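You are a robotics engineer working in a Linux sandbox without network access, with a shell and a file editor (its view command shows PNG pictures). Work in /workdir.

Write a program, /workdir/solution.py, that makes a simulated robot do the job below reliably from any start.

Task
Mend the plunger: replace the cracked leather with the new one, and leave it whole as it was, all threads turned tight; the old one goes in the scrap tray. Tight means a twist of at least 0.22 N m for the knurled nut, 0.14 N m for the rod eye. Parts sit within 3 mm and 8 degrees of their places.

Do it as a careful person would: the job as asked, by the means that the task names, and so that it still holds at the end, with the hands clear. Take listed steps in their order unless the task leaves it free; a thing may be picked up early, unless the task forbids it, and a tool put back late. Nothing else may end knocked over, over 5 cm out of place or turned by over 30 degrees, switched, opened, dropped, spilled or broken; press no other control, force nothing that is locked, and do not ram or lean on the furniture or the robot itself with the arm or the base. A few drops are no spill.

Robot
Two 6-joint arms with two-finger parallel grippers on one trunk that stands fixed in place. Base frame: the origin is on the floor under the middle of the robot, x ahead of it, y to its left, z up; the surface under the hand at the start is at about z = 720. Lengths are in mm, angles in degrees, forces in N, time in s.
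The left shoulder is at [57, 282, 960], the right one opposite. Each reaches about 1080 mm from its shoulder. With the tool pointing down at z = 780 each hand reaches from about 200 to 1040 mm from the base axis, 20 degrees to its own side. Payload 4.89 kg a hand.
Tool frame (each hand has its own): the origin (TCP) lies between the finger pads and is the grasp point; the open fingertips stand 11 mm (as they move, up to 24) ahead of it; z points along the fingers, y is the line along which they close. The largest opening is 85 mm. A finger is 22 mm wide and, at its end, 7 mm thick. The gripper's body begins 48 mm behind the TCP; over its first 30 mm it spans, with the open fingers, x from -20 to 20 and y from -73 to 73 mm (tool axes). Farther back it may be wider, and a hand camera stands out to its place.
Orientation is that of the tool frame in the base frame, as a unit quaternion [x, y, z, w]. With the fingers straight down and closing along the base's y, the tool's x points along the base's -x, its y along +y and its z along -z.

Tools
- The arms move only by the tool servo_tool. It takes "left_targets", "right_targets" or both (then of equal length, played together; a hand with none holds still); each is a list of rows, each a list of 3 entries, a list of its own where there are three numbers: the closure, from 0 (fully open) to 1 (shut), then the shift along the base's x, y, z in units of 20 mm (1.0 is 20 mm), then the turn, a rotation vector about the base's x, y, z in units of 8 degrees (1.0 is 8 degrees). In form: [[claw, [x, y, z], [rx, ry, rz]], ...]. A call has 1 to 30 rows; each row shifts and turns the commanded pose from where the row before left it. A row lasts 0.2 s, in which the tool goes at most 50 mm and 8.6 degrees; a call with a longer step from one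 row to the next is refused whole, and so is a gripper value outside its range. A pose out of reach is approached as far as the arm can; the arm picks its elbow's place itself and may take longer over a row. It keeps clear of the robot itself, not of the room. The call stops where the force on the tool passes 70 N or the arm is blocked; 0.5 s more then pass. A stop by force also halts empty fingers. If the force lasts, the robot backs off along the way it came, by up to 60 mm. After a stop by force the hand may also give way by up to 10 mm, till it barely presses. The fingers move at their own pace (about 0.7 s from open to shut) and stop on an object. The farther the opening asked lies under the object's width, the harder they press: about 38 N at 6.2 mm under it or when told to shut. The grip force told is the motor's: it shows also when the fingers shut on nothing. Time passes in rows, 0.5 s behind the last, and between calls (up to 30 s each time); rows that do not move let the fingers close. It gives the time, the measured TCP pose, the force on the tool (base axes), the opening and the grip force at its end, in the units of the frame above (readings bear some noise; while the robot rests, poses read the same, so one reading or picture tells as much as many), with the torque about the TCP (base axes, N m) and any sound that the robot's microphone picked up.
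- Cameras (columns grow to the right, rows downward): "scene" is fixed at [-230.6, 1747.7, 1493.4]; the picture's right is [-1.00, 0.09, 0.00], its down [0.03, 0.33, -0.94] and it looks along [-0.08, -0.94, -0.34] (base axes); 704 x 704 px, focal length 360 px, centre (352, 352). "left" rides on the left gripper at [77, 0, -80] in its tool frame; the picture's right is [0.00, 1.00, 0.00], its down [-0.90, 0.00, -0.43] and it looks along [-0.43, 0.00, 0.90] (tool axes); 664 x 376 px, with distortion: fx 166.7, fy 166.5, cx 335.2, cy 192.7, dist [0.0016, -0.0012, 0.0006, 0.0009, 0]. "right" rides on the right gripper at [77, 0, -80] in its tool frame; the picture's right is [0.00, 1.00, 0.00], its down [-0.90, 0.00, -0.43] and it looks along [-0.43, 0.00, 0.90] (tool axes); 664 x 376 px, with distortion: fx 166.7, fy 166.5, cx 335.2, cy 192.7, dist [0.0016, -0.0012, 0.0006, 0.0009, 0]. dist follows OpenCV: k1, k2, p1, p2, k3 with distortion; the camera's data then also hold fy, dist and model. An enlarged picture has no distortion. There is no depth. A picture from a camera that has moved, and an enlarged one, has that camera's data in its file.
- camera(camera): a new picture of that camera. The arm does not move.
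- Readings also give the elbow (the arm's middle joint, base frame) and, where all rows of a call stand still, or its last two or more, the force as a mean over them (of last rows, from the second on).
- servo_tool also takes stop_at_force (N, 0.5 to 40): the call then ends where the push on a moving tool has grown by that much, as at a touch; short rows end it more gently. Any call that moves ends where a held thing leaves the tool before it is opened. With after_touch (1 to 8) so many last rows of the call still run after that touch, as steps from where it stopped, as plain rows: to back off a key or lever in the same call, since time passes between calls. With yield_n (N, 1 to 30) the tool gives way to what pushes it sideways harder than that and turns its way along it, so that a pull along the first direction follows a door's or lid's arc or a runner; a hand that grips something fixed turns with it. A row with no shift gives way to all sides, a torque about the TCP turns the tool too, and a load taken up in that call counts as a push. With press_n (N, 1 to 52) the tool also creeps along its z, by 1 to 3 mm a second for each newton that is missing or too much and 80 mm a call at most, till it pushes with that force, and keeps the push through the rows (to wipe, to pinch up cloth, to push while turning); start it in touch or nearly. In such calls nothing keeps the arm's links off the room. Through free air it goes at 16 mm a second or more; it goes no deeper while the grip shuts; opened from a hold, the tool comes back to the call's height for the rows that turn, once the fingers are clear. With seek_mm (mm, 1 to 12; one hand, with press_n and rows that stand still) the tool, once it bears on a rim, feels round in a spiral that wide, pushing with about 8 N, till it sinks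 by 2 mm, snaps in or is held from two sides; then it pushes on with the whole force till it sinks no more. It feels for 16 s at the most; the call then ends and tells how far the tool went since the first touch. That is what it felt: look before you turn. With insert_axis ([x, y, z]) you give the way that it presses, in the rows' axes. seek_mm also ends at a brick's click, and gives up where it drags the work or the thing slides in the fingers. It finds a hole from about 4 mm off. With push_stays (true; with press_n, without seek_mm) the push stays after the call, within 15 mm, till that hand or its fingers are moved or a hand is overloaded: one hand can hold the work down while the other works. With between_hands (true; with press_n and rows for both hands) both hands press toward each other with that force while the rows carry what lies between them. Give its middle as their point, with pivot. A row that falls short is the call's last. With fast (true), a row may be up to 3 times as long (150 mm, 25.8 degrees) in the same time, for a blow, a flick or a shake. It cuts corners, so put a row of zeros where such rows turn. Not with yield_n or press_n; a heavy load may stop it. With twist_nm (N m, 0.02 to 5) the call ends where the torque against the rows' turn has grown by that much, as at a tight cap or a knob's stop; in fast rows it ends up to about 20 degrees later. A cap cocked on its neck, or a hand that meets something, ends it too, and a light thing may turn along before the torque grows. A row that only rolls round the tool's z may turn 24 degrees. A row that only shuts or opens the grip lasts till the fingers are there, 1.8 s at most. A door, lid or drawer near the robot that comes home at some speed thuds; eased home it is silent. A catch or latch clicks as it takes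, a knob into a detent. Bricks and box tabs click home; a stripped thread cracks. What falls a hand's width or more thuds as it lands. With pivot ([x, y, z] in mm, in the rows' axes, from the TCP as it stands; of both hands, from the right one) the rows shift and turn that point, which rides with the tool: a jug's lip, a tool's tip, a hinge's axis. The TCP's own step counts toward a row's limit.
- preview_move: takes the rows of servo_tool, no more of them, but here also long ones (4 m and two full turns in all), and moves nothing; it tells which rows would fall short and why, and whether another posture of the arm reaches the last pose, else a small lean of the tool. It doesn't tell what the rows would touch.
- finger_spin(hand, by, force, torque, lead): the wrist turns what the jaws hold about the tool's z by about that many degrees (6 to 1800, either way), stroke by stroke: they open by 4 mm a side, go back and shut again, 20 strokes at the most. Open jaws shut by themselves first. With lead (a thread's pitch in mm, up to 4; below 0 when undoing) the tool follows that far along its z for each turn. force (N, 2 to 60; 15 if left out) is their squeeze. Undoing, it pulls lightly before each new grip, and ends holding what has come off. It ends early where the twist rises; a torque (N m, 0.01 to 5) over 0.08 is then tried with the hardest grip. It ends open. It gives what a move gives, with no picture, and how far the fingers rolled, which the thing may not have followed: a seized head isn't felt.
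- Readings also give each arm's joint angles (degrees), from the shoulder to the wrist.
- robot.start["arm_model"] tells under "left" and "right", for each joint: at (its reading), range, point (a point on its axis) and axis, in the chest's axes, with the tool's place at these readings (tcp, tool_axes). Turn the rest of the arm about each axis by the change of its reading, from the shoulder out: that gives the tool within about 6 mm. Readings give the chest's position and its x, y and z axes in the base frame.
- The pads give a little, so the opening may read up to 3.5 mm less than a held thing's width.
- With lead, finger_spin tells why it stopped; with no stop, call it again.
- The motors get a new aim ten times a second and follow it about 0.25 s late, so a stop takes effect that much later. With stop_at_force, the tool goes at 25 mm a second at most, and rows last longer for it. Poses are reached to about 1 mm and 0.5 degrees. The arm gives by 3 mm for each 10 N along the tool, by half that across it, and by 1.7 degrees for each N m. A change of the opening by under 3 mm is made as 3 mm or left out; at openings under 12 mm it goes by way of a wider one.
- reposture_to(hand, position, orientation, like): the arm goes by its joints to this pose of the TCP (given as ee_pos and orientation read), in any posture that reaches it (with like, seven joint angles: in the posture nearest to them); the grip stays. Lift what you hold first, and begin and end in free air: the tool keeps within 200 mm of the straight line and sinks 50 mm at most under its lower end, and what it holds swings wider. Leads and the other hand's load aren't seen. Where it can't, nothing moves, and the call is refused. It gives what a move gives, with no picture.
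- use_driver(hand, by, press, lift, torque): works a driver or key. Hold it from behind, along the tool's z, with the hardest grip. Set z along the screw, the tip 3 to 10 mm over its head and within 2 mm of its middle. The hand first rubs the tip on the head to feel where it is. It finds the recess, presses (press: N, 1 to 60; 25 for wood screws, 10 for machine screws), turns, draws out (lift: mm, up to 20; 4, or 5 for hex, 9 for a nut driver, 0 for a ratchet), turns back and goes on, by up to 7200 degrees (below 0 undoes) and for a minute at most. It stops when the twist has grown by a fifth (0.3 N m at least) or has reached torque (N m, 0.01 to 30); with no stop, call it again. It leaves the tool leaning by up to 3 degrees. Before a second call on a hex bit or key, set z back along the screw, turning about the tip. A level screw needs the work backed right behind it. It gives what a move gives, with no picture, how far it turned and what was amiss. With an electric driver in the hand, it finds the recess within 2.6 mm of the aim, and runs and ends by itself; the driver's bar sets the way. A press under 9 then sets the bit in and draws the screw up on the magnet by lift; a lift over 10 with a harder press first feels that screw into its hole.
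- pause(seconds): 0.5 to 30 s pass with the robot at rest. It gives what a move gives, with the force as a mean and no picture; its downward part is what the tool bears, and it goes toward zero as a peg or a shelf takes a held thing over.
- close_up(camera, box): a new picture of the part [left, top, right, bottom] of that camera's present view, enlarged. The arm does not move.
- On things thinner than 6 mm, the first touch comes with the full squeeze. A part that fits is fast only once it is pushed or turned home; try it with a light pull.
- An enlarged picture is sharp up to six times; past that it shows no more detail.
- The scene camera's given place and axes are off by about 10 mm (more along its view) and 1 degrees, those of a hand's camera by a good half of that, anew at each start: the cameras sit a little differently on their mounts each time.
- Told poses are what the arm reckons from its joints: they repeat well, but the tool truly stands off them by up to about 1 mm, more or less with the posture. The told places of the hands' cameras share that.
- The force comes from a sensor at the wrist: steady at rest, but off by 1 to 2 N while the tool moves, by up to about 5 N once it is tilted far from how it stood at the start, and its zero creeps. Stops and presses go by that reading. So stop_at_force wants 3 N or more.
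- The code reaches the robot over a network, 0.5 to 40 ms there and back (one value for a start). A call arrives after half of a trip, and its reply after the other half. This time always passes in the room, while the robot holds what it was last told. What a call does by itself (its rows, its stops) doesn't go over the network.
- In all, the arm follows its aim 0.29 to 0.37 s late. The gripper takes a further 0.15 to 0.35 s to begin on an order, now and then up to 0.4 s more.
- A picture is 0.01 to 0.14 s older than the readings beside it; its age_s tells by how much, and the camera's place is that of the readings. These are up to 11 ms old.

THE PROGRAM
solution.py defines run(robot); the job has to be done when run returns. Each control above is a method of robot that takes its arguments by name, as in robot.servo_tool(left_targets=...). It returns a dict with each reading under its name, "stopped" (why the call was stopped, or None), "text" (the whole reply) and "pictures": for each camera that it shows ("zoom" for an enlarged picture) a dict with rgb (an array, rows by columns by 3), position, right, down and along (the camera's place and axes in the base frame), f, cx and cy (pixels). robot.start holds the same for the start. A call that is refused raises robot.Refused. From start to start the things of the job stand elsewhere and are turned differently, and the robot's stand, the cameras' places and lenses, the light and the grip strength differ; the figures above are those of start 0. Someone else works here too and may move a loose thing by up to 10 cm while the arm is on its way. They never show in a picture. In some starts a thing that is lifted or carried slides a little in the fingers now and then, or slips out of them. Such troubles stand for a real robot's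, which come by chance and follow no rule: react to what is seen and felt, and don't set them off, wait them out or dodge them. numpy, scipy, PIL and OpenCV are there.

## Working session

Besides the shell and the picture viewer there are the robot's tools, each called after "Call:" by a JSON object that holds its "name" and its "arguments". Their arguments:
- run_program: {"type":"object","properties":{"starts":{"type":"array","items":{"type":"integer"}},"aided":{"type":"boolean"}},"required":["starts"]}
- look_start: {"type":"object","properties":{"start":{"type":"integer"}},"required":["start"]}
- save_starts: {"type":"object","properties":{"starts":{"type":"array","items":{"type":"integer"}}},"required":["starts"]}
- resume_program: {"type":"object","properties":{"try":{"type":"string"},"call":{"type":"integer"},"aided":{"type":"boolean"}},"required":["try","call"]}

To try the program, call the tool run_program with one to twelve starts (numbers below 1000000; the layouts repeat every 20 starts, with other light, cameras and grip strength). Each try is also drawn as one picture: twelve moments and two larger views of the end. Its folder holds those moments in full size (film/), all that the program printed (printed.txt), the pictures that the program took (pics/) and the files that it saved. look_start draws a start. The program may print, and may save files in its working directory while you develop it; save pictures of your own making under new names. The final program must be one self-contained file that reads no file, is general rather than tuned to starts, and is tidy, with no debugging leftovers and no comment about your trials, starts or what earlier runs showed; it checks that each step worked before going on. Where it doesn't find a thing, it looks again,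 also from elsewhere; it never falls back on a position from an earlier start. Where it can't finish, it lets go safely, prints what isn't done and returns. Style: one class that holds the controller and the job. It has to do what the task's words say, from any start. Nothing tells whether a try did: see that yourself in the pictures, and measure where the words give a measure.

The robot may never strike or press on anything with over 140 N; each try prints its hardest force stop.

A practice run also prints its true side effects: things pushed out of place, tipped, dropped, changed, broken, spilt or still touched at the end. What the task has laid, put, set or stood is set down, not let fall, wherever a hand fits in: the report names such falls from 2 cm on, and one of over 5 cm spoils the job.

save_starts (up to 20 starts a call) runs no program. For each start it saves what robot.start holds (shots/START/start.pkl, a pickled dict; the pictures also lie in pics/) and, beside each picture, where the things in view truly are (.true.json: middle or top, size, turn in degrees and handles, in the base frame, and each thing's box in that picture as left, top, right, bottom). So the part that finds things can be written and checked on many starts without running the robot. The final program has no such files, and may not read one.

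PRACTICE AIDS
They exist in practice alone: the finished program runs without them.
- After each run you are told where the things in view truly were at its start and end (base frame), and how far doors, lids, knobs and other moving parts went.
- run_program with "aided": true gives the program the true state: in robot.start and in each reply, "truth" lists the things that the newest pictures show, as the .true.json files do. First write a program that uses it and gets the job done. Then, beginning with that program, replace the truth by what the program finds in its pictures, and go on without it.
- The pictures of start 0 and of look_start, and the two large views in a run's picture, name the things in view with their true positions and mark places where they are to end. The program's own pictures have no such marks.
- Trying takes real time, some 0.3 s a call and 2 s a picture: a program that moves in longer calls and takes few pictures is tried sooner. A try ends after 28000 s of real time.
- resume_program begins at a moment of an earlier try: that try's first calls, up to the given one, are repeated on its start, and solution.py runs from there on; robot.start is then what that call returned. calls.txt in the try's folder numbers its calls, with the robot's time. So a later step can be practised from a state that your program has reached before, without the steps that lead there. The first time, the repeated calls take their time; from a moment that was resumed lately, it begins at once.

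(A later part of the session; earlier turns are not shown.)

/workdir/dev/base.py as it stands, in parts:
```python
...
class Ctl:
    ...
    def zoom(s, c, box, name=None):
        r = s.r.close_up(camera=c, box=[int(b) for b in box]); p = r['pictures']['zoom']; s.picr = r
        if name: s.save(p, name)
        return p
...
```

```bash
cd /workdir && n=$(grep -n 'PLAN new leather' runs/020_start159/log.txt | head -1 | cut -d: -f1); sed -n "$((n-3)),$((n+135))p" runs/020_start159/log.txt | cut -c1-235 | grep -v 'ease_past>send\|lower>ease'
```

```text
 665.5     travel>glide r 12 [-61.0, -428.0, 64.7, -3.2, -3.2, 90.2] -> [562.6, -280.4, 870.9, -0.1, -5.3] F [-0.6, 0.7, -0.4] M [-0.11, -0.09, -0.03] op 84.8 0.1 
 666.8     travel>glide r 3 [67.3, -74.5, -0.4, -0.0, 0.3, 0.1] -> [630.2, -354.8, 870.1, -0.1, -5.0] F [-0.9, 0.5, -0.7] M [-0.08, -0.14, 0.0] op 84.8 0.0 
 666.8   guess new leather #107 n 2 score [0.76, 0.6] colour 0.92 err [0.1, -0.6, 0.0] slant 0.0/0 OK cpu 0.1
 666.8 PLAN new leather rod ('right', [0.34, 29.8, -35.0, -35.0]) cpu 0.8
 669.7     travel>glide r 6 [44.6, -2.3, -64.1, 7.4, -28.7, 29.9] -> [674.6, -356.9, 806.0, 29.9, -35.0] F [0.1, 0.3, 0.7] M [-0.09, 0.02, -0.07] op 72.0 0.1 
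 669.7   guess new leather #108 n 2 score [0.72, 0.58] colour 0.41 err [0.1, -0.8, 0.0] slant 0.0/0 OK cpu 0.2
 670.7     take>glide r 1 [0.1, -0.4, -8.0, 0.3, 0.1, -0.1] -> [675.2, -357.4, 798.4, 29.8, -35.1] F [0.1, 0.1, 0.6] M [-0.06, 0.03, -0.06] op 72.0 0.0 
 673.8     take>sink r 12 [0.0, 0.0, -44.8, 0.0, 0.0, 0.0] -> [675.1, -357.2, 753.4, 29.8, -35.1] F [-0.1, 0.6, 0.8] M [-0.1, 0.01, -0.09] op 72.0 0.0 
 675.8     grip>open_to r 1 [0.0, 0.0, 0.0, 0.0, 0.0, 0.0] -> [675.1, -357.4, 753.8, 29.8, -35.0] F [-0.8, -0.3, 1.8] M [0.05, -0.11, 0.02] op 53.2 18.5 
 677.1 TRUTH MOVED new leather [680.0, -355.0, 740.0] -> [679.0, -355.0, 751.0] tilt 0
 677.1     lift>rise r 3 [0.0, 0.0, 12.0, 0.0, 0.0, 0.0] -> [674.5, -357.4, 765.1, 29.8, -34.8] F [0.2, 0.2, -1.0] M [-0.02, -0.02, -0.04] op 53.2 18.3 H err [-0.5, -0.0, 0.3] slant 0.2/0 yaw -88.0 
 678.7     travel>glide r 4 [0.0, 0.0, 90.0, -0.2, -0.1, -0.0] -> [674.6, -357.5, 855.1, 29.9, -35.0] F [0.2, 0.0, -1.0] M [0.01, -0.02, -0.02] op 53.2 18.2 H err [-0.3, -0.2, 0.3] slant 0.4/0 yaw -88.0 
 681.2     travel>glide r 9 [-28.2, 234.5, 67.8, 0.1, 0.1, 0.1] -> [646.5, -122.3, 922.5, 29.9, -35.0] F [0.5, -0.5, -0.9] M [0.06, 0.02, 0.05] op 53.2 18.6 H err [-0.4, 0.0, -0.3] slant 0.4/0 yaw -88.0 
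 681.2   guess plunger stand #109 n 1 score [0.69] colour 0.81 err [-0.7, -1.5, 0.0] slant 0.0/0 OK cpu 0.1
 682.2     put>glide r 1 [-0.1, -0.7, -3.6, 0.1, 0.1, 0.1] -> [647.4, -122.9, 919.4, 29.8, -34.9] F [-0.1, 0.0, -0.6] M [-0.02, -0.01, -0.02] op 53.2 18.8 H err [-0.5, -0.5, -0.4] slant 0.1/0 yaw -87.0 
 683.0     glide>glide r 1 [-1.0, -0.1, -0.5, -0.1, -0.2, 0.2] -> [645.7, -123.3, 918.5, 30.2, -35.0] F [0.0, 0.0, -0.4] M [-0.02, 0.02, -0.01] op 53.2 18.6 H err [-0.2, -1.0, -0.3] slant 0.5/0 yaw -87.0 
 688.7     lower>sink r 41 [0.0, 0.0, -131.5, 0.0, 0.0, 0.0] -> [646.2, -122.9, 829.3, 30.2, -35.0] F [0.9, 0.2, -0.4] M [0.0, 0.02, 0.0] op 53.2 18.8 H err [-0.7, -0.5, 0.5] slant 0.3/0 yaw -87.0 stopped in row 26 (right hand): the fo
 691.4     ease_past>sink r 8 [0.0, 0.0, -11.0, 0.0, 0.0, 0.0] -> [645.9, -123.2, 829.1, 30.2, -35.0] F [0.3, 0.1, 0.1] M [0.05, -0.03, 0.0] op 53.2 18.3 H err [0.0, -0.8, 0.3] slant 0.3/0 yaw -87.0 stopped in row 6 (right hand): the f
 693.9     ease_past>sink r 8 [0.0, 0.0, -11.0, 0.0, 0.0, 0.0] -> [646.6, -122.6, 829.1, 30.1, -35.0] F [-0.2, 0.3, -0.5] M [0.03, -0.02, 0.01] op 53.2 18.0 H err [-0.3, -0.2, 0.3] slant 0.4/0 yaw -87.0 stopped in row 6 (right hand): t
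 696.5     ease_past>sink r 8 [0.0, 0.0, -11.0, 0.0, 0.0, 0.0] -> [646.5, -122.6, 829.2, 30.2, -35.0] F [0.8, -0.1, 0.4] M [0.04, 0.06, 0.03] op 53.2 18.5 H err [-0.4, -0.2, 0.4] slant 0.3/0 yaw -87.0 stopped in row 6 (right hand): the
 699.0     ease_past>sink r 8 [0.0, 0.0, -11.0, 0.0, 0.0, 0.0] -> [646.7, -122.2, 829.2, 30.1, -34.8] F [-1.8, -2.8, 0.0] M [0.04, 0.1, 0.05] op 53.2 18.3 H err [-0.2, -0.9, 0.4] slant 0.4/0 yaw -87.0 stopped in row 6 (right hand): the
 701.7     ease_past>sink r 8 [0.0, 0.0, -11.0, 0.0, 0.0, 0.0] -> [645.1, -122.4, 829.0, 30.1, -35.2] F [0.5, -0.8, -0.3] M [0.06, -0.01, 0.03] op 53.2 18.0 H err [-0.7, -0.1, 0.2] slant 0.7/1 yaw -87.0 stopped in row 7 (right hand): t
 704.3     ease_past>sink r 8 [0.0, 0.0, -11.0, 0.0, 0.0, 0.0] -> [645.6, -123.5, 829.0, 30.2, -35.1] F [0.6, -0.4, 0.2] M [0.1, 0.0, 0.04] op 53.2 18.5 H err [-0.3, -0.1, 0.2] slant 0.2/0 yaw -87.0 stopped in row 6 (right hand): the f
 707.0     ease_past>sink r 8 [0.0, 0.0, -11.0, 0.0, 0.0, 0.0] -> [646.3, -123.2, 829.1, 30.2, -35.0] F [-1.9, 1.9, -0.4] M [0.08, 0.05, 0.04] op 53.2 18.7 H err [-0.6, -0.8, 0.3] slant 0.0/0 yaw -87.0 stopped in row 6 (right hand): th
 707.0 TROUBLE the new leather does not go down to its place [('new leather', [651.0, -120.0, 815.0], 0)]
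 710.9     lift>rise r 16 [0.0, 0.0, 78.7, 0.0, 0.0, 0.0] -> [646.8, -124.0, 907.2, 30.2, -35.1] F [0.1, -0.3, -1.4] M [0.09, -0.07, 0.01] op 53.2 18.2 H err [-0.1, -0.6, 0.4] slant 0.2/0 yaw -87.0 
 712.0     travel>glide r 1 [0.0, 0.0, 22.7, -0.1, -0.0, 0.0] -> [646.5, -124.7, 929.8, 30.2, -35.0] F [0.3, 0.3, -1.2] M [0.0, -0.04, -0.03] op 53.2 18.1 H err [-0.4, -0.3, -0.0] slant 0.1/0 yaw -87.0 
 715.1     travel>glide r 12 [-253.6, 59.9, 0.1, -0.1, -0.1, 89.8] -> [393.1, -64.8, 930.5, 119.9, -34.9] F [-0.1, -0.1, -2.2] M [0.17, 0.09, 0.11] op 53.2 18.7 H err [-0.2, -0.7, -0.3] slant 0.6/1 yaw 3.0 
 716.7     travel>glide r 5 [-0.2, 0.0, -120.6, -0.1, 0.4, 0.1] -> [393.2, -64.5, 809.4, 119.7, -35.2] F [-0.2, -0.2, -1.7] M [0.15, 0.08, 0.14] op 53.2 18.2 H err [-0.2, -0.4, -0.4] slant 0.3/0 yaw 2.0 
 717.6     put>glide r 1 [-0.3, -0.3, -3.5, -0.1, -0.4, 0.3] -> [393.1, -64.2, 806.5, 120.3, -34.8] F [-0.4, 0.2, -1.9] M [0.09, 0.04, 0.11] op 53.2 18.4 H err [-0.3, -0.1, 0.7] slant 0.3/0 yaw 3.0 
 718.5     glide>glide r 1 [-0.2, -0.6, -0.6, 0.2, 0.1, -0.3] -> [392.4, -65.1, 805.3, 120.3, -34.8] F [-0.2, -0.1, -2.0] M [0.13, 0.08, 0.11] op 53.2 18.3 H err [0.0, -0.1, 0.5] slant 0.2/0 yaw 3.0 
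 722.5     lower>sink r 24 [0.0, 0.0, -73.4, 0.0, 0.0, 0.0] -> [392.9, -64.8, 744.0, 120.3, -34.8] F [-0.9, 0.2, -0.8] M [0.08, -0.01, 0.08] op 53.2 18.4 H err [-0.5, -0.8, 0.2] slant 0.2/0 yaw 3.0 stopped in row 18 (right hand): the f
 723.8     release>open_to r 1 [0.0, 0.0, 0.0, 0.0, 0.0, 0.0] -> [392.9, -64.8, 744.0, 120.3, -34.8] F [-1.1, 0.3, -1.5] M [0.07, -0.05, 0.06] op 72.4 0.1 
 727.1     release>rise r 13 [0.0, 0.0, 62.0, 0.0, 0.0, 0.0] -> [392.5, -65.3, 806.7, 120.3, -34.8] F [-0.5, 0.3, -2.4] M [0.15, 0.06, 0.1] op 72.4 0.1 
 727.1 RELEASED new leather err [-0.5, -0.8, 0.2] slant 0.2/0
 731.0     travel>glide r 16 [203.0, -55.3, 228.9, -27.1, 15.5, -120.3] -> [595.8, -121.3, 1035.6, -0.3, 3.0] F [-1.1, -0.6, -1.5] M [0.09, -0.12, 0.08] op 85.3 0.1 
 734.6     travel>glide r 14 [68.1, -36.4, -87.3, 5.7, -3.9, 110.3] -> [665.3, -157.5, 948.7, 110.4, -5.3] F [-0.5, 0.0, -1.2] M [0.03, -0.07, 0.08] op 85.3 0.1 
 741.0     travel>glide r 28 [-21.1, 19.3, 23.6, -0.0, 12.3, -220.4] -> [642.9, -138.5, 970.7, -110.2, 20.1] F [-0.4, -0.3, -1.6] M [0.1, -0.08, 0.03] op 85.3 0.1 
 744.9     travel>glide r 15 [-78.5, 17.9, -34.5, -30.3, -21.6, 110.1] -> [564.0, -119.8, 936.9, 0.2, -23.1] F [0.2, -0.4, -0.1] M [0.07, 0.0, 0.05] op 85.3 0.1 
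 744.9   fit calibrate plunger stand 0.67 moved [-0.1, 0.1, -1.4] err [0.4, -0.5, -1.4] slant 0.0/0 [5.3115, -1.4914, -3.0027, 0.0103, 0.0062, -0.0074]
 744.9   fit calibrate plunger stand 0.68 moved [-0.1, 0.0, -0.5] err [0.4, -0.5, -1.9] slant 0.0/0 [5.7341, -1.8196, -3.3097, 0.0098, 0.005, -0.0014]
 744.9   fit calibrate plunger stand 0.67 moved [0.2, -0.1, 0.0] err [0.6, -0.6, -0.0] slant 0.0/0 [5.1588, -0.7695, -2.9031, 0.0103, 0.0065, -0.0081]
 744.9   guess new leather not in view
 747.6     travel>glide r 6 [-223.0, 59.1, -66.4, -0.1, 18.1, -0.2] -> [340.8, -60.1, 869.9, -0.1, -5.2] F [-0.1, -0.3, -1.1] M [0.07, -0.03, 0.06] op 85.3 0.1 
 747.6   guess new leather #122 n 2 score [0.73, 0.58] colour 0.91 err [0.3, -1.4, 0.0] slant 0.0/0 OK cpu 0.1
 747.6 PLAN new leather rod ('right', [0.7, -74.68, -35.0, -35.0]) cpu 1.2
 750.6     travel>glide r 1 [0.0, 0.0, 26.1, 0.1, -0.0, -0.0] -> [341.4, -60.5, 896.3, -0.0, -5.0] F [-0.5, -0.2, -1.5] M [0.05, -0.1, 0.05] op 72.4 0.0 
 753.5     travel>glide r 11 [48.6, 4.0, -0.3, -16.8, -22.2, -74.7] -> [389.3, -56.4, 896.0, -74.6, -34.8] F [-1.0, -1.0, -0.5] M [0.18, -0.18, 0.15] op 72.4 0.0 
 754.8     travel>glide r 3 [0.7, -0.1, -90.0, -0.3, 0.3, -0.1] -> [390.1, -55.9, 805.5, -74.5, -35.2] F [-0.4, -0.9, -0.1] M [0.23, -0.12, 0.11] op 72.4 0.0 
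 754.8   guess new leather #123 n 2 score [0.63, 0.52] colour 0.64 err [0.1, -1.0, 0.0] slant 0.0/0 OK cpu 0.3
 756.0     take>glide r 1 [-0.3, -0.3, -7.5, 0.2, -0.1, -0.2] -> [389.6, -56.5, 798.4, -74.5, -35.1] F [-1.1, -0.9, 0.1] M [0.21, -0.21, 0.18] op 72.4 0.1 
 759.4     take>sink r 14 [0.0, 0.0, -54.8, 0.0, 0.0, 0.0] -> [390.2, -56.3, 743.7, -74.5, -35.1] F [-0.6, -1.3, 0.1] M [0.27, -0.14, 0.13] op 72.4 0.1 
 761.5     grip>open_to r 1 [0.0, 0.0, 0.0, 0.0, 0.0, 0.0] -> [390.4, -56.1, 744.2, -75.0, -34.8] F [0.2, 0.1, 3.1] M [-0.09, 0.04, -0.01] op 52.4 15.4 
 762.8 TRUTH MOVED new leather [392.0, -61.0, 730.0] -> [392.0, -61.0, 741.0] tilt 0
 762.8     lift>rise r 3 [0.0, 0.0, 12.0, 0.0, 0.0, 0.0] -> [390.0, -56.3, 755.4, -74.9, -34.8] F [0.0, 0.1, -0.9] M [-0.06, -0.01, 0.0] op 52.4 14.7 H err [-0.6, -0.1, 0.2] slant 0.2/0 yaw 2.0 
 764.5     travel>glide r 4 [0.0, 0.0, 90.0, -0.1, 0.3, 0.0] -> [389.7, -56.4, 845.6, -75.0, -34.8] F [-0.1, 0.7, -1.2] M [-0.19, -0.03, -0.01] op 52.4 14.9 H err [-0.1, -0.2, 0.4] slant 0.6/1 yaw 2.0 
 767.2     travel>glide r 10 [259.6, -59.4, 77.7, 0.1, -0.4, -0.0] -> [650.0, -115.7, 923.5, -75.0, -34.8] F [-0.4, 0.4, -0.9] M [-0.11, -0.04, 0.03] op 52.4 15.0 H err [0.3, -0.5, 0.3] slant 0.0/0 yaw 2.0 
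 767.2   guess plunger stand #124 n 1 score [0.64] colour 0.59 err [-0.1, -0.6, 0.0] slant 0.0/0 OK cpu 0.1
 768.2     put>glide r 1 [-0.7, -0.1, -4.2, -0.0, 0.1, -0.0] -> [648.8, -115.2, 919.2, -75.0, -34.8] F [-0.2, 0.2, 0.0] M [0.01, -0.02, 0.01] op 52.4 15.0 H err [0.1, 0.0, 0.0] slant 0.0/0 yaw 2.0 
 773.6     lower>sink r 40 [0.0, 0.0, -132.0, 0.0, 0.0, 0.0] -> [649.1, -115.5, 829.1, -74.9, -34.9] F [0.3, 0.4, 0.9] M [-0.05, 0.01, 0.01] op 52.4 14.8 H err [0.4, -0.3, -0.1] slant 0.1/0 yaw 2.0 stopped in row 24 (right hand): the f
 776.2     ease_past>sink r 8 [0.0, 0.0, -11.0, 0.0, 0.0, 0.0] -> [648.6, -115.4, 829.3, -75.0, -34.8] F [0.0, 0.6, 0.9] M [0.01, -0.01, 0.03] op 52.4 14.9 H err [-0.1, -0.2, 0.1] slant 0.0/0 yaw 2.0 stopped in row 6 (right hand): the 
 778.5     ease_past>sink r 8 [0.0, 0.0, -11.0, 0.0, 0.0, 0.0] -> [649.6, -115.4, 829.2, -75.2, -34.8] F [-6.0, -0.5, 1.1] M [-0.13, 0.1, 0.0] op 51.9 14.0 H err [-0.3, -0.2, 0.0] slant 0.7/1 yaw 2.0 stopped in row 5 (right hand): the 
 780.9     ease_past>sink r 8 [0.0, 0.0, -11.0, 0.0, 0.0, 0.0] -> [649.7, -114.9, 829.1, -75.2, -34.9] F [-5.7, -0.8, 0.5] M [-0.05, 0.05, 0.03] op 51.9 13.7 H err [-0.2, 0.2, -0.1] slant 1.1/1 yaw 1.0 stopped in row 5 (right hand): th
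 783.3     ease_past>sink r 8 [0.0, 0.0, -11.0, 0.0, 0.0, 0.0] -> [649.0, -114.5, 829.1, -74.9, -34.9] F [-3.3, -2.2, 1.1] M [-0.14, 0.1, -0.06] op 52.4 14.2 H err [0.2, -0.3, -0.1] slant 0.4/0 yaw 2.0 stopped in row 5 (right hand): th
 785.9     ease_past>sink r 8 [0.0, 0.0, -11.0, 0.0, 0.0, 0.0] -> [648.8, -114.5, 829.0, -74.9, -34.8] F [0.0, 0.4, 0.5] M [-0.1, -0.02, 0.0] op 52.4 14.3 H err [0.1, -0.3, -0.2] slant 0.2/0 yaw 2.0 stopped in row 6 (right hand): the f
 788.5     ease_past>sink r 8 [0.0, 0.0, -11.0, 0.0, 0.0, 0.0] -> [648.6, -116.5, 829.0, -74.9, -34.8] F [-0.1, 1.1, 0.9] M [-0.06, -0.04, 0.01] op 52.4 14.1 H err [-0.1, -0.3, -0.2] slant 0.2/1 yaw 2.0 stopped in row 6 (right hand): t
 791.0     ease_past>sink r 8 [0.0, 0.0, -11.0, 0.0, 0.0, 0.0] -> [649.1, -116.4, 829.2, -74.9, -34.8] F [-0.5, 0.3, 0.3] M [-0.03, 0.0, 0.01] op 52.4 14.6 H err [0.4, -0.2, -0.0] slant 0.2/1 yaw 2.0 stopped in row 6 (right hand): the 
 791.0 TROUBLE the new leather does not go down to its place [('new leather', [650.0, -121.0, 815.0], 1)]
 794.9     lift>rise r 16 [0.0, 0.0, 79.1, 0.0, 0.0, 0.0] -> [649.6, -117.5, 907.7, -74.9, -34.8] F [-0.4, 0.6, -0.8] M [-0.13, -0.06, 0.02] op 52.4 15.0 H err [-0.1, -0.3, -0.5] slant 0.2/1 yaw 2.0 
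 796.0     travel>glide r 1 [0.0, 0.0, 22.6, 0.0, -0.1, -0.0] -> [649.8, -117.3, 929.7, -74.9, -34.8] F [-0.1, 0.6, -1.1] M [-0.15, -0.01, -0.02] op 52.4 13.8 H err [0.1, -0.1, -0.5] slant 0.2/1 yaw 2.0 
 798.6     travel>glide r 10 [-260.5, 61.5, 0.6, -0.0, -0.1, -0.1] -> [388.3, -55.9, 930.8, -74.9, -34.8] F [0.2, 0.6, -0.3] M [-0.03, 0.04, -0.04] op 52.4 14.1 H err [-0.4, 0.3, -0.4] slant 0.2/1 yaw 2.0 
 800.3     travel>glide r 5 [1.0, 0.1, -120.5, -0.0, -0.1, -0.1] -> [389.4, -55.0, 809.7, -74.9, -34.8] F [0.5, -0.1, -0.2] M [-0.01, 0.05, -0.04] op 52.4 14.4 H err [-0.3, 0.2, -0.5] slant 0.2/1 yaw 2.0 
 801.3     put>glide r 1 [-0.1, -0.8, -3.4, -0.0, -0.1, -0.1] -> [388.9, -56.1, 806.7, -75.4, -35.1] F [-0.1, 0.5, -0.8] M [-0.08, 0.0, 0.03] op 52.4 13.7 H err [0.2, 0.0, -0.5] slant 0.4/1 yaw 1.0 
 805.7     lower>sink r 24 [0.0, 0.0, -74.4, 0.0, 0.0, 0.0] -> [389.3, -56.0, 743.9, -75.3, -35.1] F [0.2, 0.5, 0.2] M [-0.04, 0.0, -0.01] op 52.4 14.3 H err [-0.4, 0.2, -0.3] slant 0.3/0 yaw 1.0 stopped in row 19 (right hand): the for
 807.0     release>open_to r 1 [0.0, 0.0, 0.0, 0.0, 0.0, 0.0] -> [389.3, -56.0, 743.9, -75.3, -35.1] F [0.1, 0.6, 0.2] M [-0.06, 0.0, -0.01] op 72.8 0.1 
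 810.2     release>rise r 13 [0.0, 0.0, 62.1, 0.0, 0.0, 0.0] -> [389.3, -56.3, 806.0, -75.3, -35.1] F [-0.1, 1.0, -0.9] M [-0.17, -0.02, 0.0] op 72.8 0.1 
 810.2 RELEASED new leather err [-0.4, 0.2, -0.3] slant 0.3/0
 813.1     travel>glide r 11 [206.2, -64.2, 229.6, 21.6, 28.3, 75.3] -> [594.8, -120.0, 1036.4, 0.1, 3.0] F [-0.3, 1.1, -1.3] M [-0.22, 0.01, -0.04] op 85.3 0.0 
 816.8     travel>glide r 14 [69.2, -37.6, -88.1, 5.5, -3.9, 109.9] -> [663.6, -157.7, 948.1, 109.9, -4.8] F [-0.2, 1.4, -1.1] M [-0.3, 0.04, -0.03] op 85.3 0.1 
 823.2     travel>glide r 28 [-19.4, 19.6, 24.2, -0.0, 12.3, -219.9] -> [644.3, -138.2, 973.3, -110.0, 20.1] F [0.9, 1.0, -0.9] M [-0.22, 0.18, -0.02] op 85.3 0.2 
 827.0     travel>glide r 15 [-79.9, 17.7, -37.1, -30.2, -21.1, 110.0] -> [564.1, -120.1, 936.0, 0.2, -23.2] F [0.7, 1.3, 0.3] M [-0.24, 0.17, -0.11] op 85.3 0.1 
 827.0   fit calibrate plunger stand 0.67 moved [-0.1, 0.0, -2.0] err [0.4, -0.5, -2.0] slant 0.0/0 [4.7847, -1.9867, -2.8164, 0.0097, 0.0077, -0.0103]
 827.0   fit calibrate plunger stand 0.67 moved [0.0, 0.0, 0.8] err [0.5, -0.5, -1.2] slant 0.0/0 [4.1473, -1.6609, -2.7158, 0.0095, 0.01, -0.0142]
 827.0   fit calibrate plunger stand 0.67 moved [0.0, 0.0, 0.0] err [0.5, -0.5, -0.0] slant 0.0/0 [3.4724, -0.8487, -2.9881, 0.0104, 0.0122, -0.0194]
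 827.0   guess new leather not in view
 829.9     travel>glide r 6 [-223.0, 59.3, -65.5, 0.1, 18.2, -0.2] -> [340.5, -60.3, 870.1, -0.1, -5.0] F [0.4, 0.7, -0.9] M [-0.16, 0.12, -0.06] op 85.3 0.0 
 829.9   guess new leather #137 n 2 score [0.74, 0.5] colour 0.91 err [0.4, -0.4, 0.0] slant 0.0/0 OK cpu 0.1
 829.9 PLAN new leather rod ('right', [0.72, -74.98, -35.0, -35.0]) cpu 1.3
 833.1     travel>glide r 1 [0.0, 0.0, 25.9, -0.0, 0.0, -0.0] -> [341.0, -60.9, 896.2, -0.1, -4.9] F [0.1, 0.9, -1.5] M [-0.19, 0.05, -0.05] op 72.4 0.2 
 835.9     travel>glide r 11 [49.1, 4.4, -0.2, -17.1, -22.2, -74.9] -> [390.4, -56.4, 896.7, -74.9, -35.2] F [-0.6, 0.8, -0.2] M [-0.12, -0.05, 0.02] op 72.4 0.0 
 837.2     travel>glide r 3 [-0.3, -0.1, -90.7, 0.2, 0.2, -0.1] -> [390.7, -56.3, 805.6, -75.1, -35.0] F [0.2, 0.8, 0.2] M [-0.06, 0.04, -0.01] op 72.4 0.1 
 837.2   guess new leather #138 n 2 score [0.57, 0.48] colour 0.66 err [-0.3, -0.3, 0.0] slant 0.0/0 OK cpu 0.3
 838.3     take>glide r 1 [-1.3, -0.2, -7.6, 0.0, 0.1, 0.1] -> [389.3, -56.4, 798.8, -75.0, -34.5] F [-0.2, 0.6, -0.2] M [-0.09, -0.02, 0.0] op 72.4 0.1 
 839.2     glide>glide r 1 [0.1, -0.1, -0.8, -0.4, -0.4, 0.0] -> [389.2, -56.4, 797.6, -74.9, -34.9] F [0.0, 0.7, -0.2] M [-0.09, 0.01, 0.0] op 72.4 0.1 
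 842.9     take>sink r 15 [0.0, 0.0, -54.0, 0.0, 0.0, 0.0] -> [389.3, -56.6, 743.6, -74.9, -34.9] F [0.1, 0.4, 0.1] M [-0.05, 0.02, 0.01] op 72.4 0.0 
 845.0     grip>open_to r 1 [0.0, 0.0, 0.0, 0.0, 0.0, 0.0] -> [389.3, -56.2, 744.0, -75.0, -35.0] F [0.4, -0.7, 2.6] M [0.02, 0.02, -0.02] op 52.4 14.6 
 846.3 TRUTH MOVED new leather [391.0, -61.0, 730.0] -> [391.0, -61.0, 742.0] tilt 0
 846.3     lift>rise r 3 [0.0, 0.0, 12.0, 0.0, 0.0, 0.0] -> [389.4, -56.5, 755.7, -74.9, -34.9] F [-0.1, 0.1, -1.3] M [-0.08, -0.03, -0.04] op 51.9 14.7 H err [-0.2, -0.6, -0.3] slant 0.1/0 yaw 1.0 
 847.9     travel>glide r 4 [0.0, 0.0, 90.0, -0.1, 0.2, 0.0] -> [389.4, -56.6, 845.4, -74.9, -35.3] F [-0.5, 0.0, -1.0] M [-0.06, -0.05, 0.0] op 51.9 14.9 H err [-0.3, -0.8, 0.4] slant 0.5/0 yaw 1.0 
 850.5     travel>glide r 10 [257.4, -60.1, 77.7, 0.3, -0.1, 29.9] -> [646.7, -117.1, 923.4, -44.9, -34.7] F [-0.1, 0.6, -0.5] M [-0.13, -0.01, -0.08] op 51.9 14.6 H err [0.4, -0.8, -0.6] slant 0.3/0 yaw 31.0 
 850.5   guess plunger stand #139 n 1 score [0.63] colour 0.84 err [-1.8, -1.3, 0.0] slant 0.0/0 OK cpu 0.1
 851.5     put>glide r 1 [0.1, 0.4, -4.3, -0.3, -0.1, -0.1] -> [646.5, -115.6, 919.2, -45.0, -35.3] F [0.3, 0.1, -0.1] M [-0.03, 0.07, -0.07] op 51.9 14.8 H err [0.3, -0.4, 0.2] slant 0.3/0 yaw 31.0 
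 852.4     glide>glide r 1 [0.3, -1.1, -0.1, 0.1, 0.3, 0.0] -> [646.4, -117.2, 919.2, -44.9, -34.7] F [0.1, 0.3, -0.2] M [-0.09, 0.05, -0.07] op 51.9 14.5 H err [0.1, -0.9, 0.2] slant 0.3/0 yaw 31.0 
 860.3     lower>sink r 40 [0.0, 0.0, -132.1, 0.0, 0.0, 0.0] -> [646.9, -117.5, 798.9, -45.0, -34.7] F [0.1, 0.4, 0.4] M [-0.05, 0.04, -0.07] op 51.9 14.3 H err [-0.4, -1.2, -0.1] slant 0.3/0 yaw 31.0 stopped in row 4 (right hand): the
 861.8     release>open_to r 1 [0.0, 0.0, 0.0, 0.0, 0.0, 0.0] -> [646.9, -117.5, 798.9, -44.9, -34.7] F [0.1, 0.4, 0.2] M [-0.05, 0.06, -0.07] op 72.4 0.1 
 867.4     release>rise r 25 [0.0, 0.0, 120.1, 0.0, 0.0, 0.0] -> [646.1, -117.4, 918.6, -44.9, -34.7] F [0.4, 0.2, -0.5] M [-0.06, 0.05, -0.09] op 72.4 0.1 
 867.4 RELEASED new leather err [-0.4, -1.2, -0.1] slant 0.3/0
 869.3     travel>glide r 6 [-81.8, -3.0, 17.6, 4.3, 10.6, 44.9] -> [565.4, -120.3, 936.1, -0.1, -23.4] F [0.8, 0.3, -0.8] M [-0.11, 0.09, -0.08] op 85.3 0.0 
 869.3   guess plunger stand #140 n 1 score [0.72] colour 0.96 err [0.2, -0.8, 0.0] slant 0.0/0 OK cpu 0.1
 869.3   guess new leather #141 n 9 score [0.67, 0.66, 0.42] colour 0.84 err [-0.5, -1.0, 0.6] slant 0.0/0 OK cpu 0.3
 869.3   guess follower ring #142 n 1 score [0.74] colour 0.91 err [-1.7, -2.3, 0.0] slant 0.0/0 OK cpu 0.0
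 869.3 PLAN follower ring rod ('right', [0.26, -0.09, -35.0, -35.0]) cpu 0.9
 872.6     travel>glide r 5 [35.6, 158.0, -130.1, 0.3, -11.6, -0.0] -> [600.2, 38.0, 805.9, -0.2, -34.8] F [0.7, -0.1, 0.3] M [-0.07, 0.14, -0.07] op 60.3 0.0 
 872.6   guess follower ring #143 n 1 score [0.61] colour 0.17 err [-1.4, -2.0, 0.0] slant 0.0/0 OK cpu 0.1
 873.5     take>glide r 1 [1.1, -0.0, -7.9, -0.2, -0.2, 0.1] -> [602.0, 38.0, 799.1, -0.2, -34.8] F [0.7, 0.7, 0.2] M [-0.18, 0.16, -0.16] op 60.3 0.0 
 874.4     glide>glide r 1 [-0.7, -0.0, -1.1, -0.3, -0.2, 0.1] -> [601.2, 37.4, 796.9, -0.1, -35.2] F [0.8, 1.0, -0.1] M [-0.23, 0.15, -0.16] op 60.3 0.0 
 877.1     take>sink r 10 [0.0, 0.0, -35.8, 0.0, 0.0, 0.0] -> [601.3, 37.7, 761.4, -0.1, -35.2] F [0.6, 0.3, 0.3] M [-0.15, 0.17, -0.1] op 60.3 0.1 
 879.2     grip>open_to r 1 [0.0, 0.0, 0.0, 0.0, 0.0, 0.0] -> [601.4, 38.1, 761.7, -0.1, -35.0] F [0.7, 0.3, 0.3] M [0.09, -0.03, 0.0] op 46.3 35.2 
 880.5 TRUTH MOVED follower ring [609.0, 38.0, 735.0] -> [609.0, 38.0, 747.0] tilt 1
 880.5     lift>rise r 3 [0.0, 0.0, 12.0, 0.0, 0.0, 0.0] -> [601.5, 37.6, 773.5, 0.0, -34.8] F [0.1, 0.2, -2.9] M [0.01, -0.02, -0.06] op 46.3 34.8 H err [-1.4, -0.6, -0.2] slant 0.3/1 yaw -92.0 
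 882.3     travel>glide r 5 [0.0, 0.0, 120.0, 0.4, 0.0, 0.0] -> [601.1, 37.6, 893.4, -0.1, -35.2] F [-0.0, 0.0, -2.9] M [0.04, -0.01, -0.02] op 46.3 34.5 H err [-1.6, -0.4, -0.3] slant 0.3/0 yaw -92.0 
 884.4     travel>glide r 7 [43.2, -158.1, 47.4, -0.0, 0.1, 0.1] -> [644.8, -120.7, 940.9, -0.1, -35.2] F [-0.0, 0.5, -3.2] M [-0.06, -0.07, -0.06] op 46.3 35.1 H err [-1.9, -0.7, 0.2] slant 0.3/0 yaw -92.0 
 884.4   guess plunger stand #144 n 1 score [0.72] colour 0.82 err [-0.7, -2.5, 0.0] slant 0.0/0 OK cpu 0.1
 885.4     put>glide r 1 [-0.5, 0.2, -4.1, -0.0, 0.1, 0.1] -> [644.2, -120.3, 937.1, 0.4, -35.1] F [0.3, 0.6, -2.9] M [-0.05, -0.01, -0.05] op 46.3 34.4 H err [-1.6, -0.3, 0.4] slant 0.2/0 yaw -91.0 
 893.1     lower>sink r 39 [0.0, 0.0, -128.3, 0.0, 0.0, 0.0] -> [642.9, -120.3, 821.9, 0.4, -35.0] F [-0.5, 0.7, -2.6] M [-0.07, 0.07, -0.07] op 46.3 35.1 H err [-0.9, -0.3, 0.2] slant 0.2/2 yaw -91.0 stopped in row 3 (right hand): the
```

```bash
cd /workdir && grep 'ease_past' runs/020_start159/log.txt | cut -c1-200 | sed 's/op .*H err/ H/' ; grep -c 'lower>ease_past' runs/0{13,14,20}*/log.txt; grep -h -B1 'lower>ease_past' runs/0{13,14,20}*/log.txt | grep 'lower>sink' | cut -c1-260
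```

```text
 689.5     lower>ease_past r 1 [0.0, 0.0, 2.5, 0.0, 0.0, 0.0] -> [645.5, -123.3, 831.5, 30.2, -35.0] F [0.1, 0.3, -0.8] M [-0.02, 0.0, -0.02]  H [-0.4, 0.1, -0.3] slant 0.3/0 yaw -87.0
 691.4     ease_past>sink r 8 [0.0, 0.0, -11.0, 0.0, 0.0, 0.0] -> [645.9, -123.2, 829.1, 30.2, -35.0] F [0.3, 0.1, 0.1] M [0.05, -0.03, 0.0]  H [0.0, -0.8, 0.3] slant 0.3/0 yaw -87.0 s
 692.2     lower>ease_past r 1 [1.8, 0.3, 2.7, 0.0, 0.0, 0.0] -> [646.9, -122.6, 830.8, 30.3, -34.8] F [-3.2, 0.6, -2.4] M [0.02, -0.01, -0.03]  H [-0.0, -0.2, -0.0] slant 0.3/0 yaw -8
 693.9     ease_past>sink r 8 [0.0, 0.0, -11.0, 0.0, 0.0, 0.0] -> [646.6, -122.6, 829.1, 30.1, -35.0] F [-0.2, 0.3, -0.5] M [0.03, -0.02, 0.01]  H [-0.3, -0.2, 0.3] slant 0.4/0 yaw -87
 694.8     lower>ease_past r 1 [0.4, 1.0, 2.7, 0.0, 0.0, 0.0] -> [646.8, -122.4, 830.7, 30.1, -34.7] F [-3.4, -0.4, -2.0] M [0.0, 0.07, 0.0]  H [-0.2, -0.0, -0.1] slant 0.3/0 yaw -87.0
 696.5     ease_past>sink r 8 [0.0, 0.0, -11.0, 0.0, 0.0, 0.0] -> [646.5, -122.6, 829.2, 30.2, -35.0] F [0.8, -0.1, 0.4] M [0.04, 0.06, 0.03]  H [-0.4, -0.2, 0.4] slant 0.3/0 yaw -87.0
 697.3     lower>ease_past r 1 [-1.0, 1.0, 2.6, 0.0, 0.0, 0.0] -> [646.8, -122.2, 830.7, 30.2, -34.8] F [-0.5, -3.9, -1.9] M [0.02, -0.01, 0.0]  H [-0.1, -0.9, -0.1] slant 0.5/0 yaw -8
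 699.0     ease_past>sink r 8 [0.0, 0.0, -11.0, 0.0, 0.0, 0.0] -> [646.7, -122.2, 829.2, 30.1, -34.8] F [-1.8, -2.8, 0.0] M [0.04, 0.1, 0.05]  H [-0.2, -0.9, 0.4] slant 0.4/0 yaw -87.0
 699.9     lower>ease_past r 1 [-2.0, -0.7, 2.6, 0.0, 0.0, 0.0] -> [645.3, -122.4, 831.1, 30.2, -34.9] F [0.5, -2.6, -1.7] M [-0.04, -0.01, -0.03]  H [-0.6, -0.1, 0.3] slant 0.5/0 yaw 
 701.7     ease_past>sink r 8 [0.0, 0.0, -11.0, 0.0, 0.0, 0.0] -> [645.1, -122.4, 829.0, 30.1, -35.2] F [0.5, -0.8, -0.3] M [0.06, -0.01, 0.03]  H [-0.7, -0.1, 0.2] slant 0.7/1 yaw -87
 702.6     lower>ease_past r 1 [0.4, -1.8, 2.8, 0.0, 0.0, 0.0] -> [645.3, -123.4, 831.9, 30.2, -35.1] F [0.1, 0.7, -1.4] M [0.07, -0.07, -0.02]  H [-0.6, 0.0, 0.1] slant 0.2/0 yaw -87.
 704.3     ease_past>sink r 8 [0.0, 0.0, -11.0, 0.0, 0.0, 0.0] -> [645.6, -123.5, 829.0, 30.2, -35.1] F [0.6, -0.4, 0.2] M [0.1, 0.0, 0.04]  H [-0.3, -0.1, 0.2] slant 0.2/0 yaw -87.0 s
 705.2     lower>ease_past r 1 [1.4, -0.7, 2.8, 0.0, 0.0, 0.0] -> [646.0, -123.3, 831.2, 30.2, -35.0] F [-1.5, 3.1, -2.1] M [0.12, 0.05, 0.05]  H [0.1, -0.9, 0.4] slant 0.0/0 yaw -87.0
 707.0     ease_past>sink r 8 [0.0, 0.0, -11.0, 0.0, 0.0, 0.0] -> [646.3, -123.2, 829.1, 30.2, -35.0] F [-1.9, 1.9, -0.4] M [0.08, 0.05, 0.04]  H [-0.6, -0.8, 0.3] slant 0.0/0 yaw -87.
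 774.5     lower>ease_past r 1 [0.0, 0.0, 2.5, 0.0, 0.0, 0.0] -> [648.8, -115.4, 831.9, -75.0, -34.8] F [0.4, 0.3, -0.4] M [-0.06, 0.05, -0.01]  H [0.1, -0.2, -0.3] slant 0.0/0 yaw 2.0
 776.2     ease_past>sink r 8 [0.0, 0.0, -11.0, 0.0, 0.0, 0.0] -> [648.6, -115.4, 829.3, -75.0, -34.8] F [0.0, 0.6, 0.9] M [0.01, -0.01, 0.03]  H [-0.1, -0.2, 0.1] slant 0.0/0 yaw 2.0 
 777.0     lower>ease_past r 1 [2.0, -0.1, 2.3, 0.0, 0.0, 0.0] -> [649.3, -115.5, 830.0, -75.0, -34.7] F [-5.5, 0.8, -1.8] M [-0.02, 0.07, 0.03]  H [-0.4, -0.3, -0.2] slant 0.2/0 yaw 2
 778.5     ease_past>sink r 8 [0.0, 0.0, -11.0, 0.0, 0.0, 0.0] -> [649.6, -115.4, 829.2, -75.2, -34.8] F [-6.0, -0.5, 1.1] M [-0.13, 0.1, 0.0]  H [-0.3, -0.2, 0.0] slant 0.7/1 yaw 2.0 
 779.4     lower>ease_past r 1 [0.2, 1.2, 2.4, 0.0, 0.0, 0.0] -> [649.6, -115.3, 829.6, -75.2, -34.8] F [-7.2, -2.4, -2.6] M [-0.08, 0.09, 0.01]  H [-0.3, -0.1, -0.6] slant 0.8/1 yaw 2
 780.9     ease_past>sink r 8 [0.0, 0.0, -11.0, 0.0, 0.0, 0.0] -> [649.7, -114.9, 829.1, -75.2, -34.9] F [-5.7, -0.8, 0.5] M [-0.05, 0.05, 0.03]  H [-0.2, 0.2, -0.1] slant 1.1/1 yaw 1.
 781.7     lower>ease_past r 1 [-1.4, 0.7, 2.5, 0.0, 0.0, 0.0] -> [649.1, -114.7, 830.4, -74.9, -34.8] F [-2.8, -1.8, -1.7] M [-0.01, 0.06, -0.02]  H [0.3, -0.5, 0.2] slant 0.4/0 yaw 2
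 783.3     ease_past>sink r 8 [0.0, 0.0, -11.0, 0.0, 0.0, 0.0] -> [649.0, -114.5, 829.1, -74.9, -34.9] F [-3.3, -2.2, 1.1] M [-0.14, 0.1, -0.06]  H [0.2, -0.3, -0.1] slant 0.4/0 yaw 2.
 784.2     lower>ease_past r 1 [-1.4, -1.0, 2.5, 0.0, 0.0, 0.0] -> [648.9, -114.7, 831.0, -74.9, -34.8] F [-0.6, 0.1, -0.6] M [-0.05, -0.03, 0.0]  H [0.2, -0.5, -0.2] slant 0.2/0 yaw 2
 785.9     ease_past>sink r 8 [0.0, 0.0, -11.0, 0.0, 0.0, 0.0] -> [648.8, -114.5, 829.0, -74.9, -34.8] F [0.0, 0.4, 0.5] M [-0.1, -0.02, 0.0]  H [0.1, -0.3, -0.2] slant 0.2/0 yaw 2.0 s
 786.8     lower>ease_past r 1 [-0.4, -2.3, 2.6, 0.0, 0.0, 0.0] -> [648.6, -116.4, 830.9, -74.8, -34.7] F [-0.2, 1.9, -1.5] M [-0.11, -0.06, 0.0]  H [-0.1, -0.1, -0.3] slant 0.1/0 yaw 
 788.5     ease_past>sink r 8 [0.0, 0.0, -11.0, 0.0, 0.0, 0.0] -> [648.6, -116.5, 829.0, -74.9, -34.8] F [-0.1, 1.1, 0.9] M [-0.06, -0.04, 0.01]  H [-0.1, -0.3, -0.2] slant 0.2/1 yaw 2
 789.4     lower>ease_past r 1 [1.2, -0.3, 2.6, 0.0, 0.0, 0.0] -> [649.1, -116.4, 830.7, -74.9, -34.7] F [-2.3, 2.6, -2.0] M [-0.07, 0.03, -0.03]  H [0.4, -0.2, -0.5] slant 0.3/1 yaw 2
 791.0     ease_past>sink r 8 [0.0, 0.0, -11.0, 0.0, 0.0, 0.0] -> [649.1, -116.4, 829.2, -74.9, -34.8] F [-0.5, 0.3, 0.3] M [-0.03, 0.0, 0.01]  H [0.4, -0.2, -0.0] slant 0.2/1 yaw 2.0 
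1048.2     lower>ease_past r 1 [0.0, 0.0, 2.5, 0.0, 0.0, 0.0] -> [650.6, -120.4, 896.9, -0.0, 0.1] F [0.6, -0.3, -1.5] M [0.01, 0.12, -0.01]  H [-0.4, -0.3, 0.2] slant 0.3/0 yaw -92.0 
1050.5     ease_past>sink r 8 [0.0, 0.0, -11.0, 0.0, 0.0, 0.0] -> [650.4, -121.1, 886.4, -0.0, 0.1] F [0.2, -0.1, -0.4] M [-0.01, 0.04, 0.03]  H [-0.6, -1.0, -0.3] slant 0.3/0 yaw -92.
1052.5     lower>ease_past r 1 [0.0, 0.0, 2.5, 0.0, 0.0, 0.0] -> [650.1, -121.0, 886.8, -0.0, 0.1] F [0.2, -0.1, -1.7] M [-0.01, 0.02, -0.01]  H [-0.9, -0.9, 0.1] slant 0.3/1 yaw -92.0
1054.8     ease_past>sink r 8 [0.0, 0.0, -11.0, 0.0, 0.0, 0.0] -> [650.3, -120.8, 875.6, -0.0, 0.1] F [0.2, -0.7, -0.5] M [0.09, 0.04, 0.01]  H [-0.7, -0.7, -0.1] slant 0.3/1 yaw -92.0
runs/013_start0/log.txt:0
runs/013_start18/log.txt:0
runs/013_start3/log.txt:0
runs/013_start7/log.txt:0
runs/014_start11/log.txt:0
runs/014_start12/log.txt:0
runs/014_start13/log.txt:0
runs/014_start14/log.txt:0
runs/014_start5/log.txt:0
runs/014_start6/log.txt:0
runs/014_start8/log.txt:0
runs/014_start9/log.txt:0
runs/020_start140/log.txt:0
runs/020_start147/log.txt:4
runs/020_start150/log.txt:4
runs/020_start155/log.txt:0
runs/020_start156/log.txt:1
runs/020_start157/log.txt:11
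runs/020_start158/log.txt:2
runs/020_start159/log.txt:16
 436.9     lower>sink r 41 [0.0, 0.0, -131.9, 0.0, 0.0, 0.0] -> [694.1, -168.6, 844.3, -0.1, -35.2] F [-0.1, 0.0, -1.0] M [0.01, -0.09, -0.01] op 53.1 15.1 H err [-4.0, 1.4, 0.1] slant 0.0/4 yaw -72.0 stopped in row 22 (right hand): the force on the tool chang
 441.2     lower>sink r 20 [0.0, 0.0, -49.6, 0.0, 0.0, 0.0] -> [693.2, -169.2, 827.4, 0.0, -34.9] F [-3.3, 0.1, 0.0] M [0.0, -0.01, -0.05] op 53.1 14.7 H err [-4.0, 0.8, 0.2] slant 0.3/6 yaw -72.0 stopped in row 4 (right hand): the force on the tool changed by
 445.3     lower>sink r 15 [0.0, 0.0, -31.6, 0.0, 0.0, 0.0] -> [693.2, -169.3, 816.8, -0.1, -35.1] F [-0.5, -0.1, -1.3] M [0.02, -0.09, -0.03] op 53.1 13.7 H err [-3.0, 0.7, -0.4] slant 0.1/8 yaw -73.0 stopped in row 3 (right hand): the force on the tool chang
 634.8     lower>sink r 31 [0.0, 0.0, -84.3, 0.0, 0.0, 0.0] -> [699.3, -168.7, 883.5, -0.1, -0.2] F [-1.5, 0.0, -0.6] M [0.04, -0.03, -0.02] op 43.9 11.2 H err [-1.6, 0.4, -0.8] slant 0.6/2 yaw -90.0 stopped in row 13 (right hand): the force on the tool change
 404.3     lower>sink r 40 [0.0, 0.0, -132.0, 0.0, 0.0, 0.0] -> [645.6, -70.2, 843.2, -0.0, -34.9] F [-1.7, 1.0, 1.0] M [-0.02, -0.08, 0.01] op 52.5 12.9 H err [-0.5, -0.2, 0.2] slant 0.1/0 yaw -74.0 stopped in row 22 (right hand): the force on the tool change
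 408.6     lower>sink r 19 [0.0, 0.0, -48.1, 0.0, 0.0, 0.0] -> [645.7, -69.8, 828.7, -0.0, -34.9] F [-1.0, 0.5, -0.3] M [-0.08, -0.13, -0.03] op 52.2 13.0 H err [-0.4, 0.2, -0.3] slant 0.1/2 yaw -75.0 stopped in row 4 (right hand): the force on the tool change
 444.6     lower>sink r 41 [0.0, 0.0, -127.8, 0.0, 0.0, 0.0] -> [656.6, -70.0, 844.8, -0.3, 35.4] F [1.1, 0.0, -2.6] M [0.1, 0.06, -0.06] op 46.2 37.2 H err [1.0, 1.0, -0.4] slant 0.6/1 yaw -88.0 stopped in row 26 (right hand): the force on the tool changed by
 448.7     lower>sink r 15 [0.0, 0.0, -28.7, 0.0, 0.0, 0.0] -> [656.9, -70.5, 835.9, -0.3, 35.4] F [0.2, 0.4, -2.1] M [0.07, 0.02, -0.03] op 46.2 37.9 H err [0.3, 0.5, -0.3] slant 0.6/1 yaw -88.0 stopped in row 2 (right hand): the force on the tool changed by 
 403.8     lower>sink r 41 [0.0, 0.0, -131.5, 0.0, 0.0, 0.0] -> [647.5, -66.0, 829.7, -59.9, -35.0] F [-0.5, -0.4, -0.1] M [0.04, -0.03, 0.05] op 53.5 15.8 H err [-1.1, 0.9, -0.1] slant 0.2/3 yaw -117.0 stopped in row 26 (right hand): the force on the tool cha
 469.5     lower>sink r 41 [0.0, 0.0, -132.0, 0.0, 0.0, 0.0] -> [651.4, -25.5, 843.0, 105.1, -34.8] F [-0.1, -0.1, -1.3] M [0.08, 0.02, -0.02] op 52.4 18.9 H err [0.1, -1.7, -0.5] slant 0.1/0 yaw -67.0 stopped in row 23 (right hand): the force on the tool chan
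 473.9     lower>sink r 18 [0.0, 0.0, -47.7, 0.0, 0.0, 0.0] -> [651.5, -25.4, 829.2, 105.0, -34.8] F [0.2, 0.2, 0.8] M [-0.01, -0.02, -0.02] op 52.8 19.2 H err [0.2, -1.6, -0.3] slant 0.0/1 yaw -67.0 stopped in row 3 (right hand): the force on the tool changed
 593.6     lower>sink r 39 [0.0, 0.0, -128.3, 0.0, 0.0, 0.0] -> [644.2, -20.6, 845.3, -0.3, -34.7] F [0.1, 0.2, -2.9] M [-0.01, -0.01, -0.03] op 46.4 35.2 H err [0.8, 0.5, -0.4] slant 0.1/0 yaw -90.0 stopped in row 25 (right hand): the force on the tool change
 786.4     lower>sink r 31 [0.0, 0.0, -84.1, 0.0, 0.0, 0.0] -> [650.4, -20.4, 883.9, 0.1, 0.2] F [0.3, -0.2, -0.5] M [0.02, 0.04, -0.02] op 44.0 14.1 H err [-0.5, 0.6, 0.2] slant 0.5/0 yaw -89.0 stopped in row 13 (right hand): the force on the tool changed by 
 818.6     lower>sink r 29 [0.0, 0.0, -71.8, 0.0, 0.0, 0.0] -> [650.4, -19.8, 883.9, 0.2, 0.5] F [-0.2, -0.6, -1.6] M [0.08, -0.03, 0.0] op 32.0 35.9 H err [1.0, 0.2, -2.3] slant 0.3/0 yaw -88.0 stopped in row 15 (right hand): the force on the tool changed by 
 398.5     lower>sink r 40 [0.0, 0.0, -132.3, 0.0, 0.0, 0.0] -> [695.3, 27.6, 828.9, 29.9, -34.8] F [-0.4, 0.0, -0.6] M [0.0, 0.03, -0.01] op 52.9 12.8 H err [-1.4, 0.0, -0.3] slant 0.3/2 yaw -100.0 stopped in row 24 (right hand): the force on the tool changed
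 435.9     lower>sink r 41 [0.0, 0.0, -127.7, 0.0, 0.0, 0.0] -> [692.9, 29.9, 844.5, -0.0, -35.4] F [1.3, 0.0, -3.1] M [-0.01, 0.1, -0.01] op 46.4 29.5 H err [0.4, 0.0, -0.3] slant 0.2/1 yaw -90.0 stopped in row 26 (right hand): the force on the tool changed b
 688.7     lower>sink r 41 [0.0, 0.0, -131.5, 0.0, 0.0, 0.0] -> [646.2, -122.9, 829.3, 30.2, -35.0] F [0.9, 0.2, -0.4] M [0.0, 0.02, 0.0] op 53.2 18.8 H err [-0.7, -0.5, 0.5] slant 0.3/0 yaw -87.0 stopped in row 26 (right hand): the force on the tool changed b
 773.6     lower>sink r 40 [0.0, 0.0, -132.0, 0.0, 0.0, 0.0] -> [649.1, -115.5, 829.1, -74.9, -34.9] F [0.3, 0.4, 0.9] M [-0.05, 0.01, 0.01] op 52.4 14.8 H err [0.4, -0.3, -0.1] slant 0.1/0 yaw 2.0 stopped in row 24 (right hand): the force on the tool changed 
1047.4     lower>sink r 32 [0.0, 0.0, -83.7, 0.0, 0.0, 0.0] -> [650.6, -120.2, 894.3, -0.0, 0.1] F [0.5, -0.2, -1.3] M [0.0, 0.07, -0.01] op 42.8 10.4 H err [-0.4, -0.1, -0.4] slant 0.3/0 yaw -92.0 stopped in row 10 (right hand): the force on the tool changed 
1051.7     lower>sink r 21 [0.0, 0.0, -51.6, 0.0, 0.0, 0.0] -> [650.3, -120.9, 883.6, -0.0, 0.1] F [0.3, -0.4, -1.2] M [0.03, 0.04, -0.01] op 44.0 14.7 H err [-0.7, -0.8, -0.1] slant 0.3/1 yaw -92.0 stopped in row 3 (right hand): the force on the tool changed 
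```

```bash
cd /workdir && ls runs/020_start159/ | grep calibrate | tail -30 | tr '\n' ' '; python3 - <<'E'
import glob,json
print([f for f in sorted(glob.glob('runs/020_start159/pics/*zoom.png'))][105:135])
E
```

```text
ov_008_calibrate_stand.jpg ov_009_calibrate_stand.jpg ov_010_calibrate_stand.jpg ov_011_calibrate_stand.jpg ov_012_calibrate_stand.jpg ov_013_calibrate_stand.jpg ov_110_calibrate_stand.jpg ov_111_calibrate_stand.jpg ov_112_calibrate_stand.jpg ov_113_calibrate_stand.jpg ov_114_calibrate_stand.jpg ov_115_calibrate_stand.jpg ov_116_calibrate_stand.jpg ov_117_calibrate_stand.jpg ov_118_calibrate_stand.jpg ov_119_calibrate_stand.jpg ov_120_calibrate_stand.jpg ov_121_calibrate_stand.jpg ov_125_calibrate_stand.jpg ov_126_calibrate_stand.jpg ov_127_calibrate_stand.jpg ov_128_calibrate_stand.jpg ov_129_calibrate_stand.jpg ov_130_calibrate_stand.jpg ov_131_calibrate_stand.jpg ov_132_calibrate_stand.jpg ov_133_calibrate_stand.jpg ov_134_calibrate_stand.jpg ov_135_calibrate_stand.jpg ov_136_calibrate_stand.jpg ['runs/020_start159/pics/502_zoom.png', 'runs/020_start159/pics/507_zoom.png', 'runs/020_start159/pics/514_zoom.png', 'runs/020_start159/pics/542_zoom.png', 'runs/020_start159/pics/546_zoom.png', 'runs/020_start159/pics/549_zoom.png', 'runs/020_start159/pics/552_zoom.png', 'runs/020_start159/pics/554_zoom.png', 'runs/020_start159/pics/559_zoom.png', 'runs/020_start159/pics/567_zoom.png', 'runs/020_start159/pics/576_zoom.png', 'runs/020_start159/pics/577_zoom.png', 'runs/020_start159/pics/578_zoom.png', 'runs/020_start159/pics/581_zoom.png', 'runs/020_start159/pics/589_zoom.png', 'runs/020_start159/pics/596_zoom.png', 'runs/020_start159/pics/597_zoom.png', 'runs/020_start159/pics/599_zoom.png', 'runs/020_start159/pics/602_zoom.png', 'runs/020_start159/pics/611_zoom.png',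 'runs/020_start159/pics/666_zoom.png', 'runs/020_start159/pics/667_zoom.png', 'runs/020_start159/pics/668_zoom.png', 'runs/020_start159/pics/671_zoom.png', 'runs/020_start159/pics/679_zoom.png', 'runs/020_start159/pics/692_zoom.png', 'runs/020_start159/pics/693_zoom.png', 'runs/020_start159/pics/694_zoom.png', 'runs/020_start159/pics/697_zoom.png', 'runs/020_start159/pics/704_zoom.png']
```

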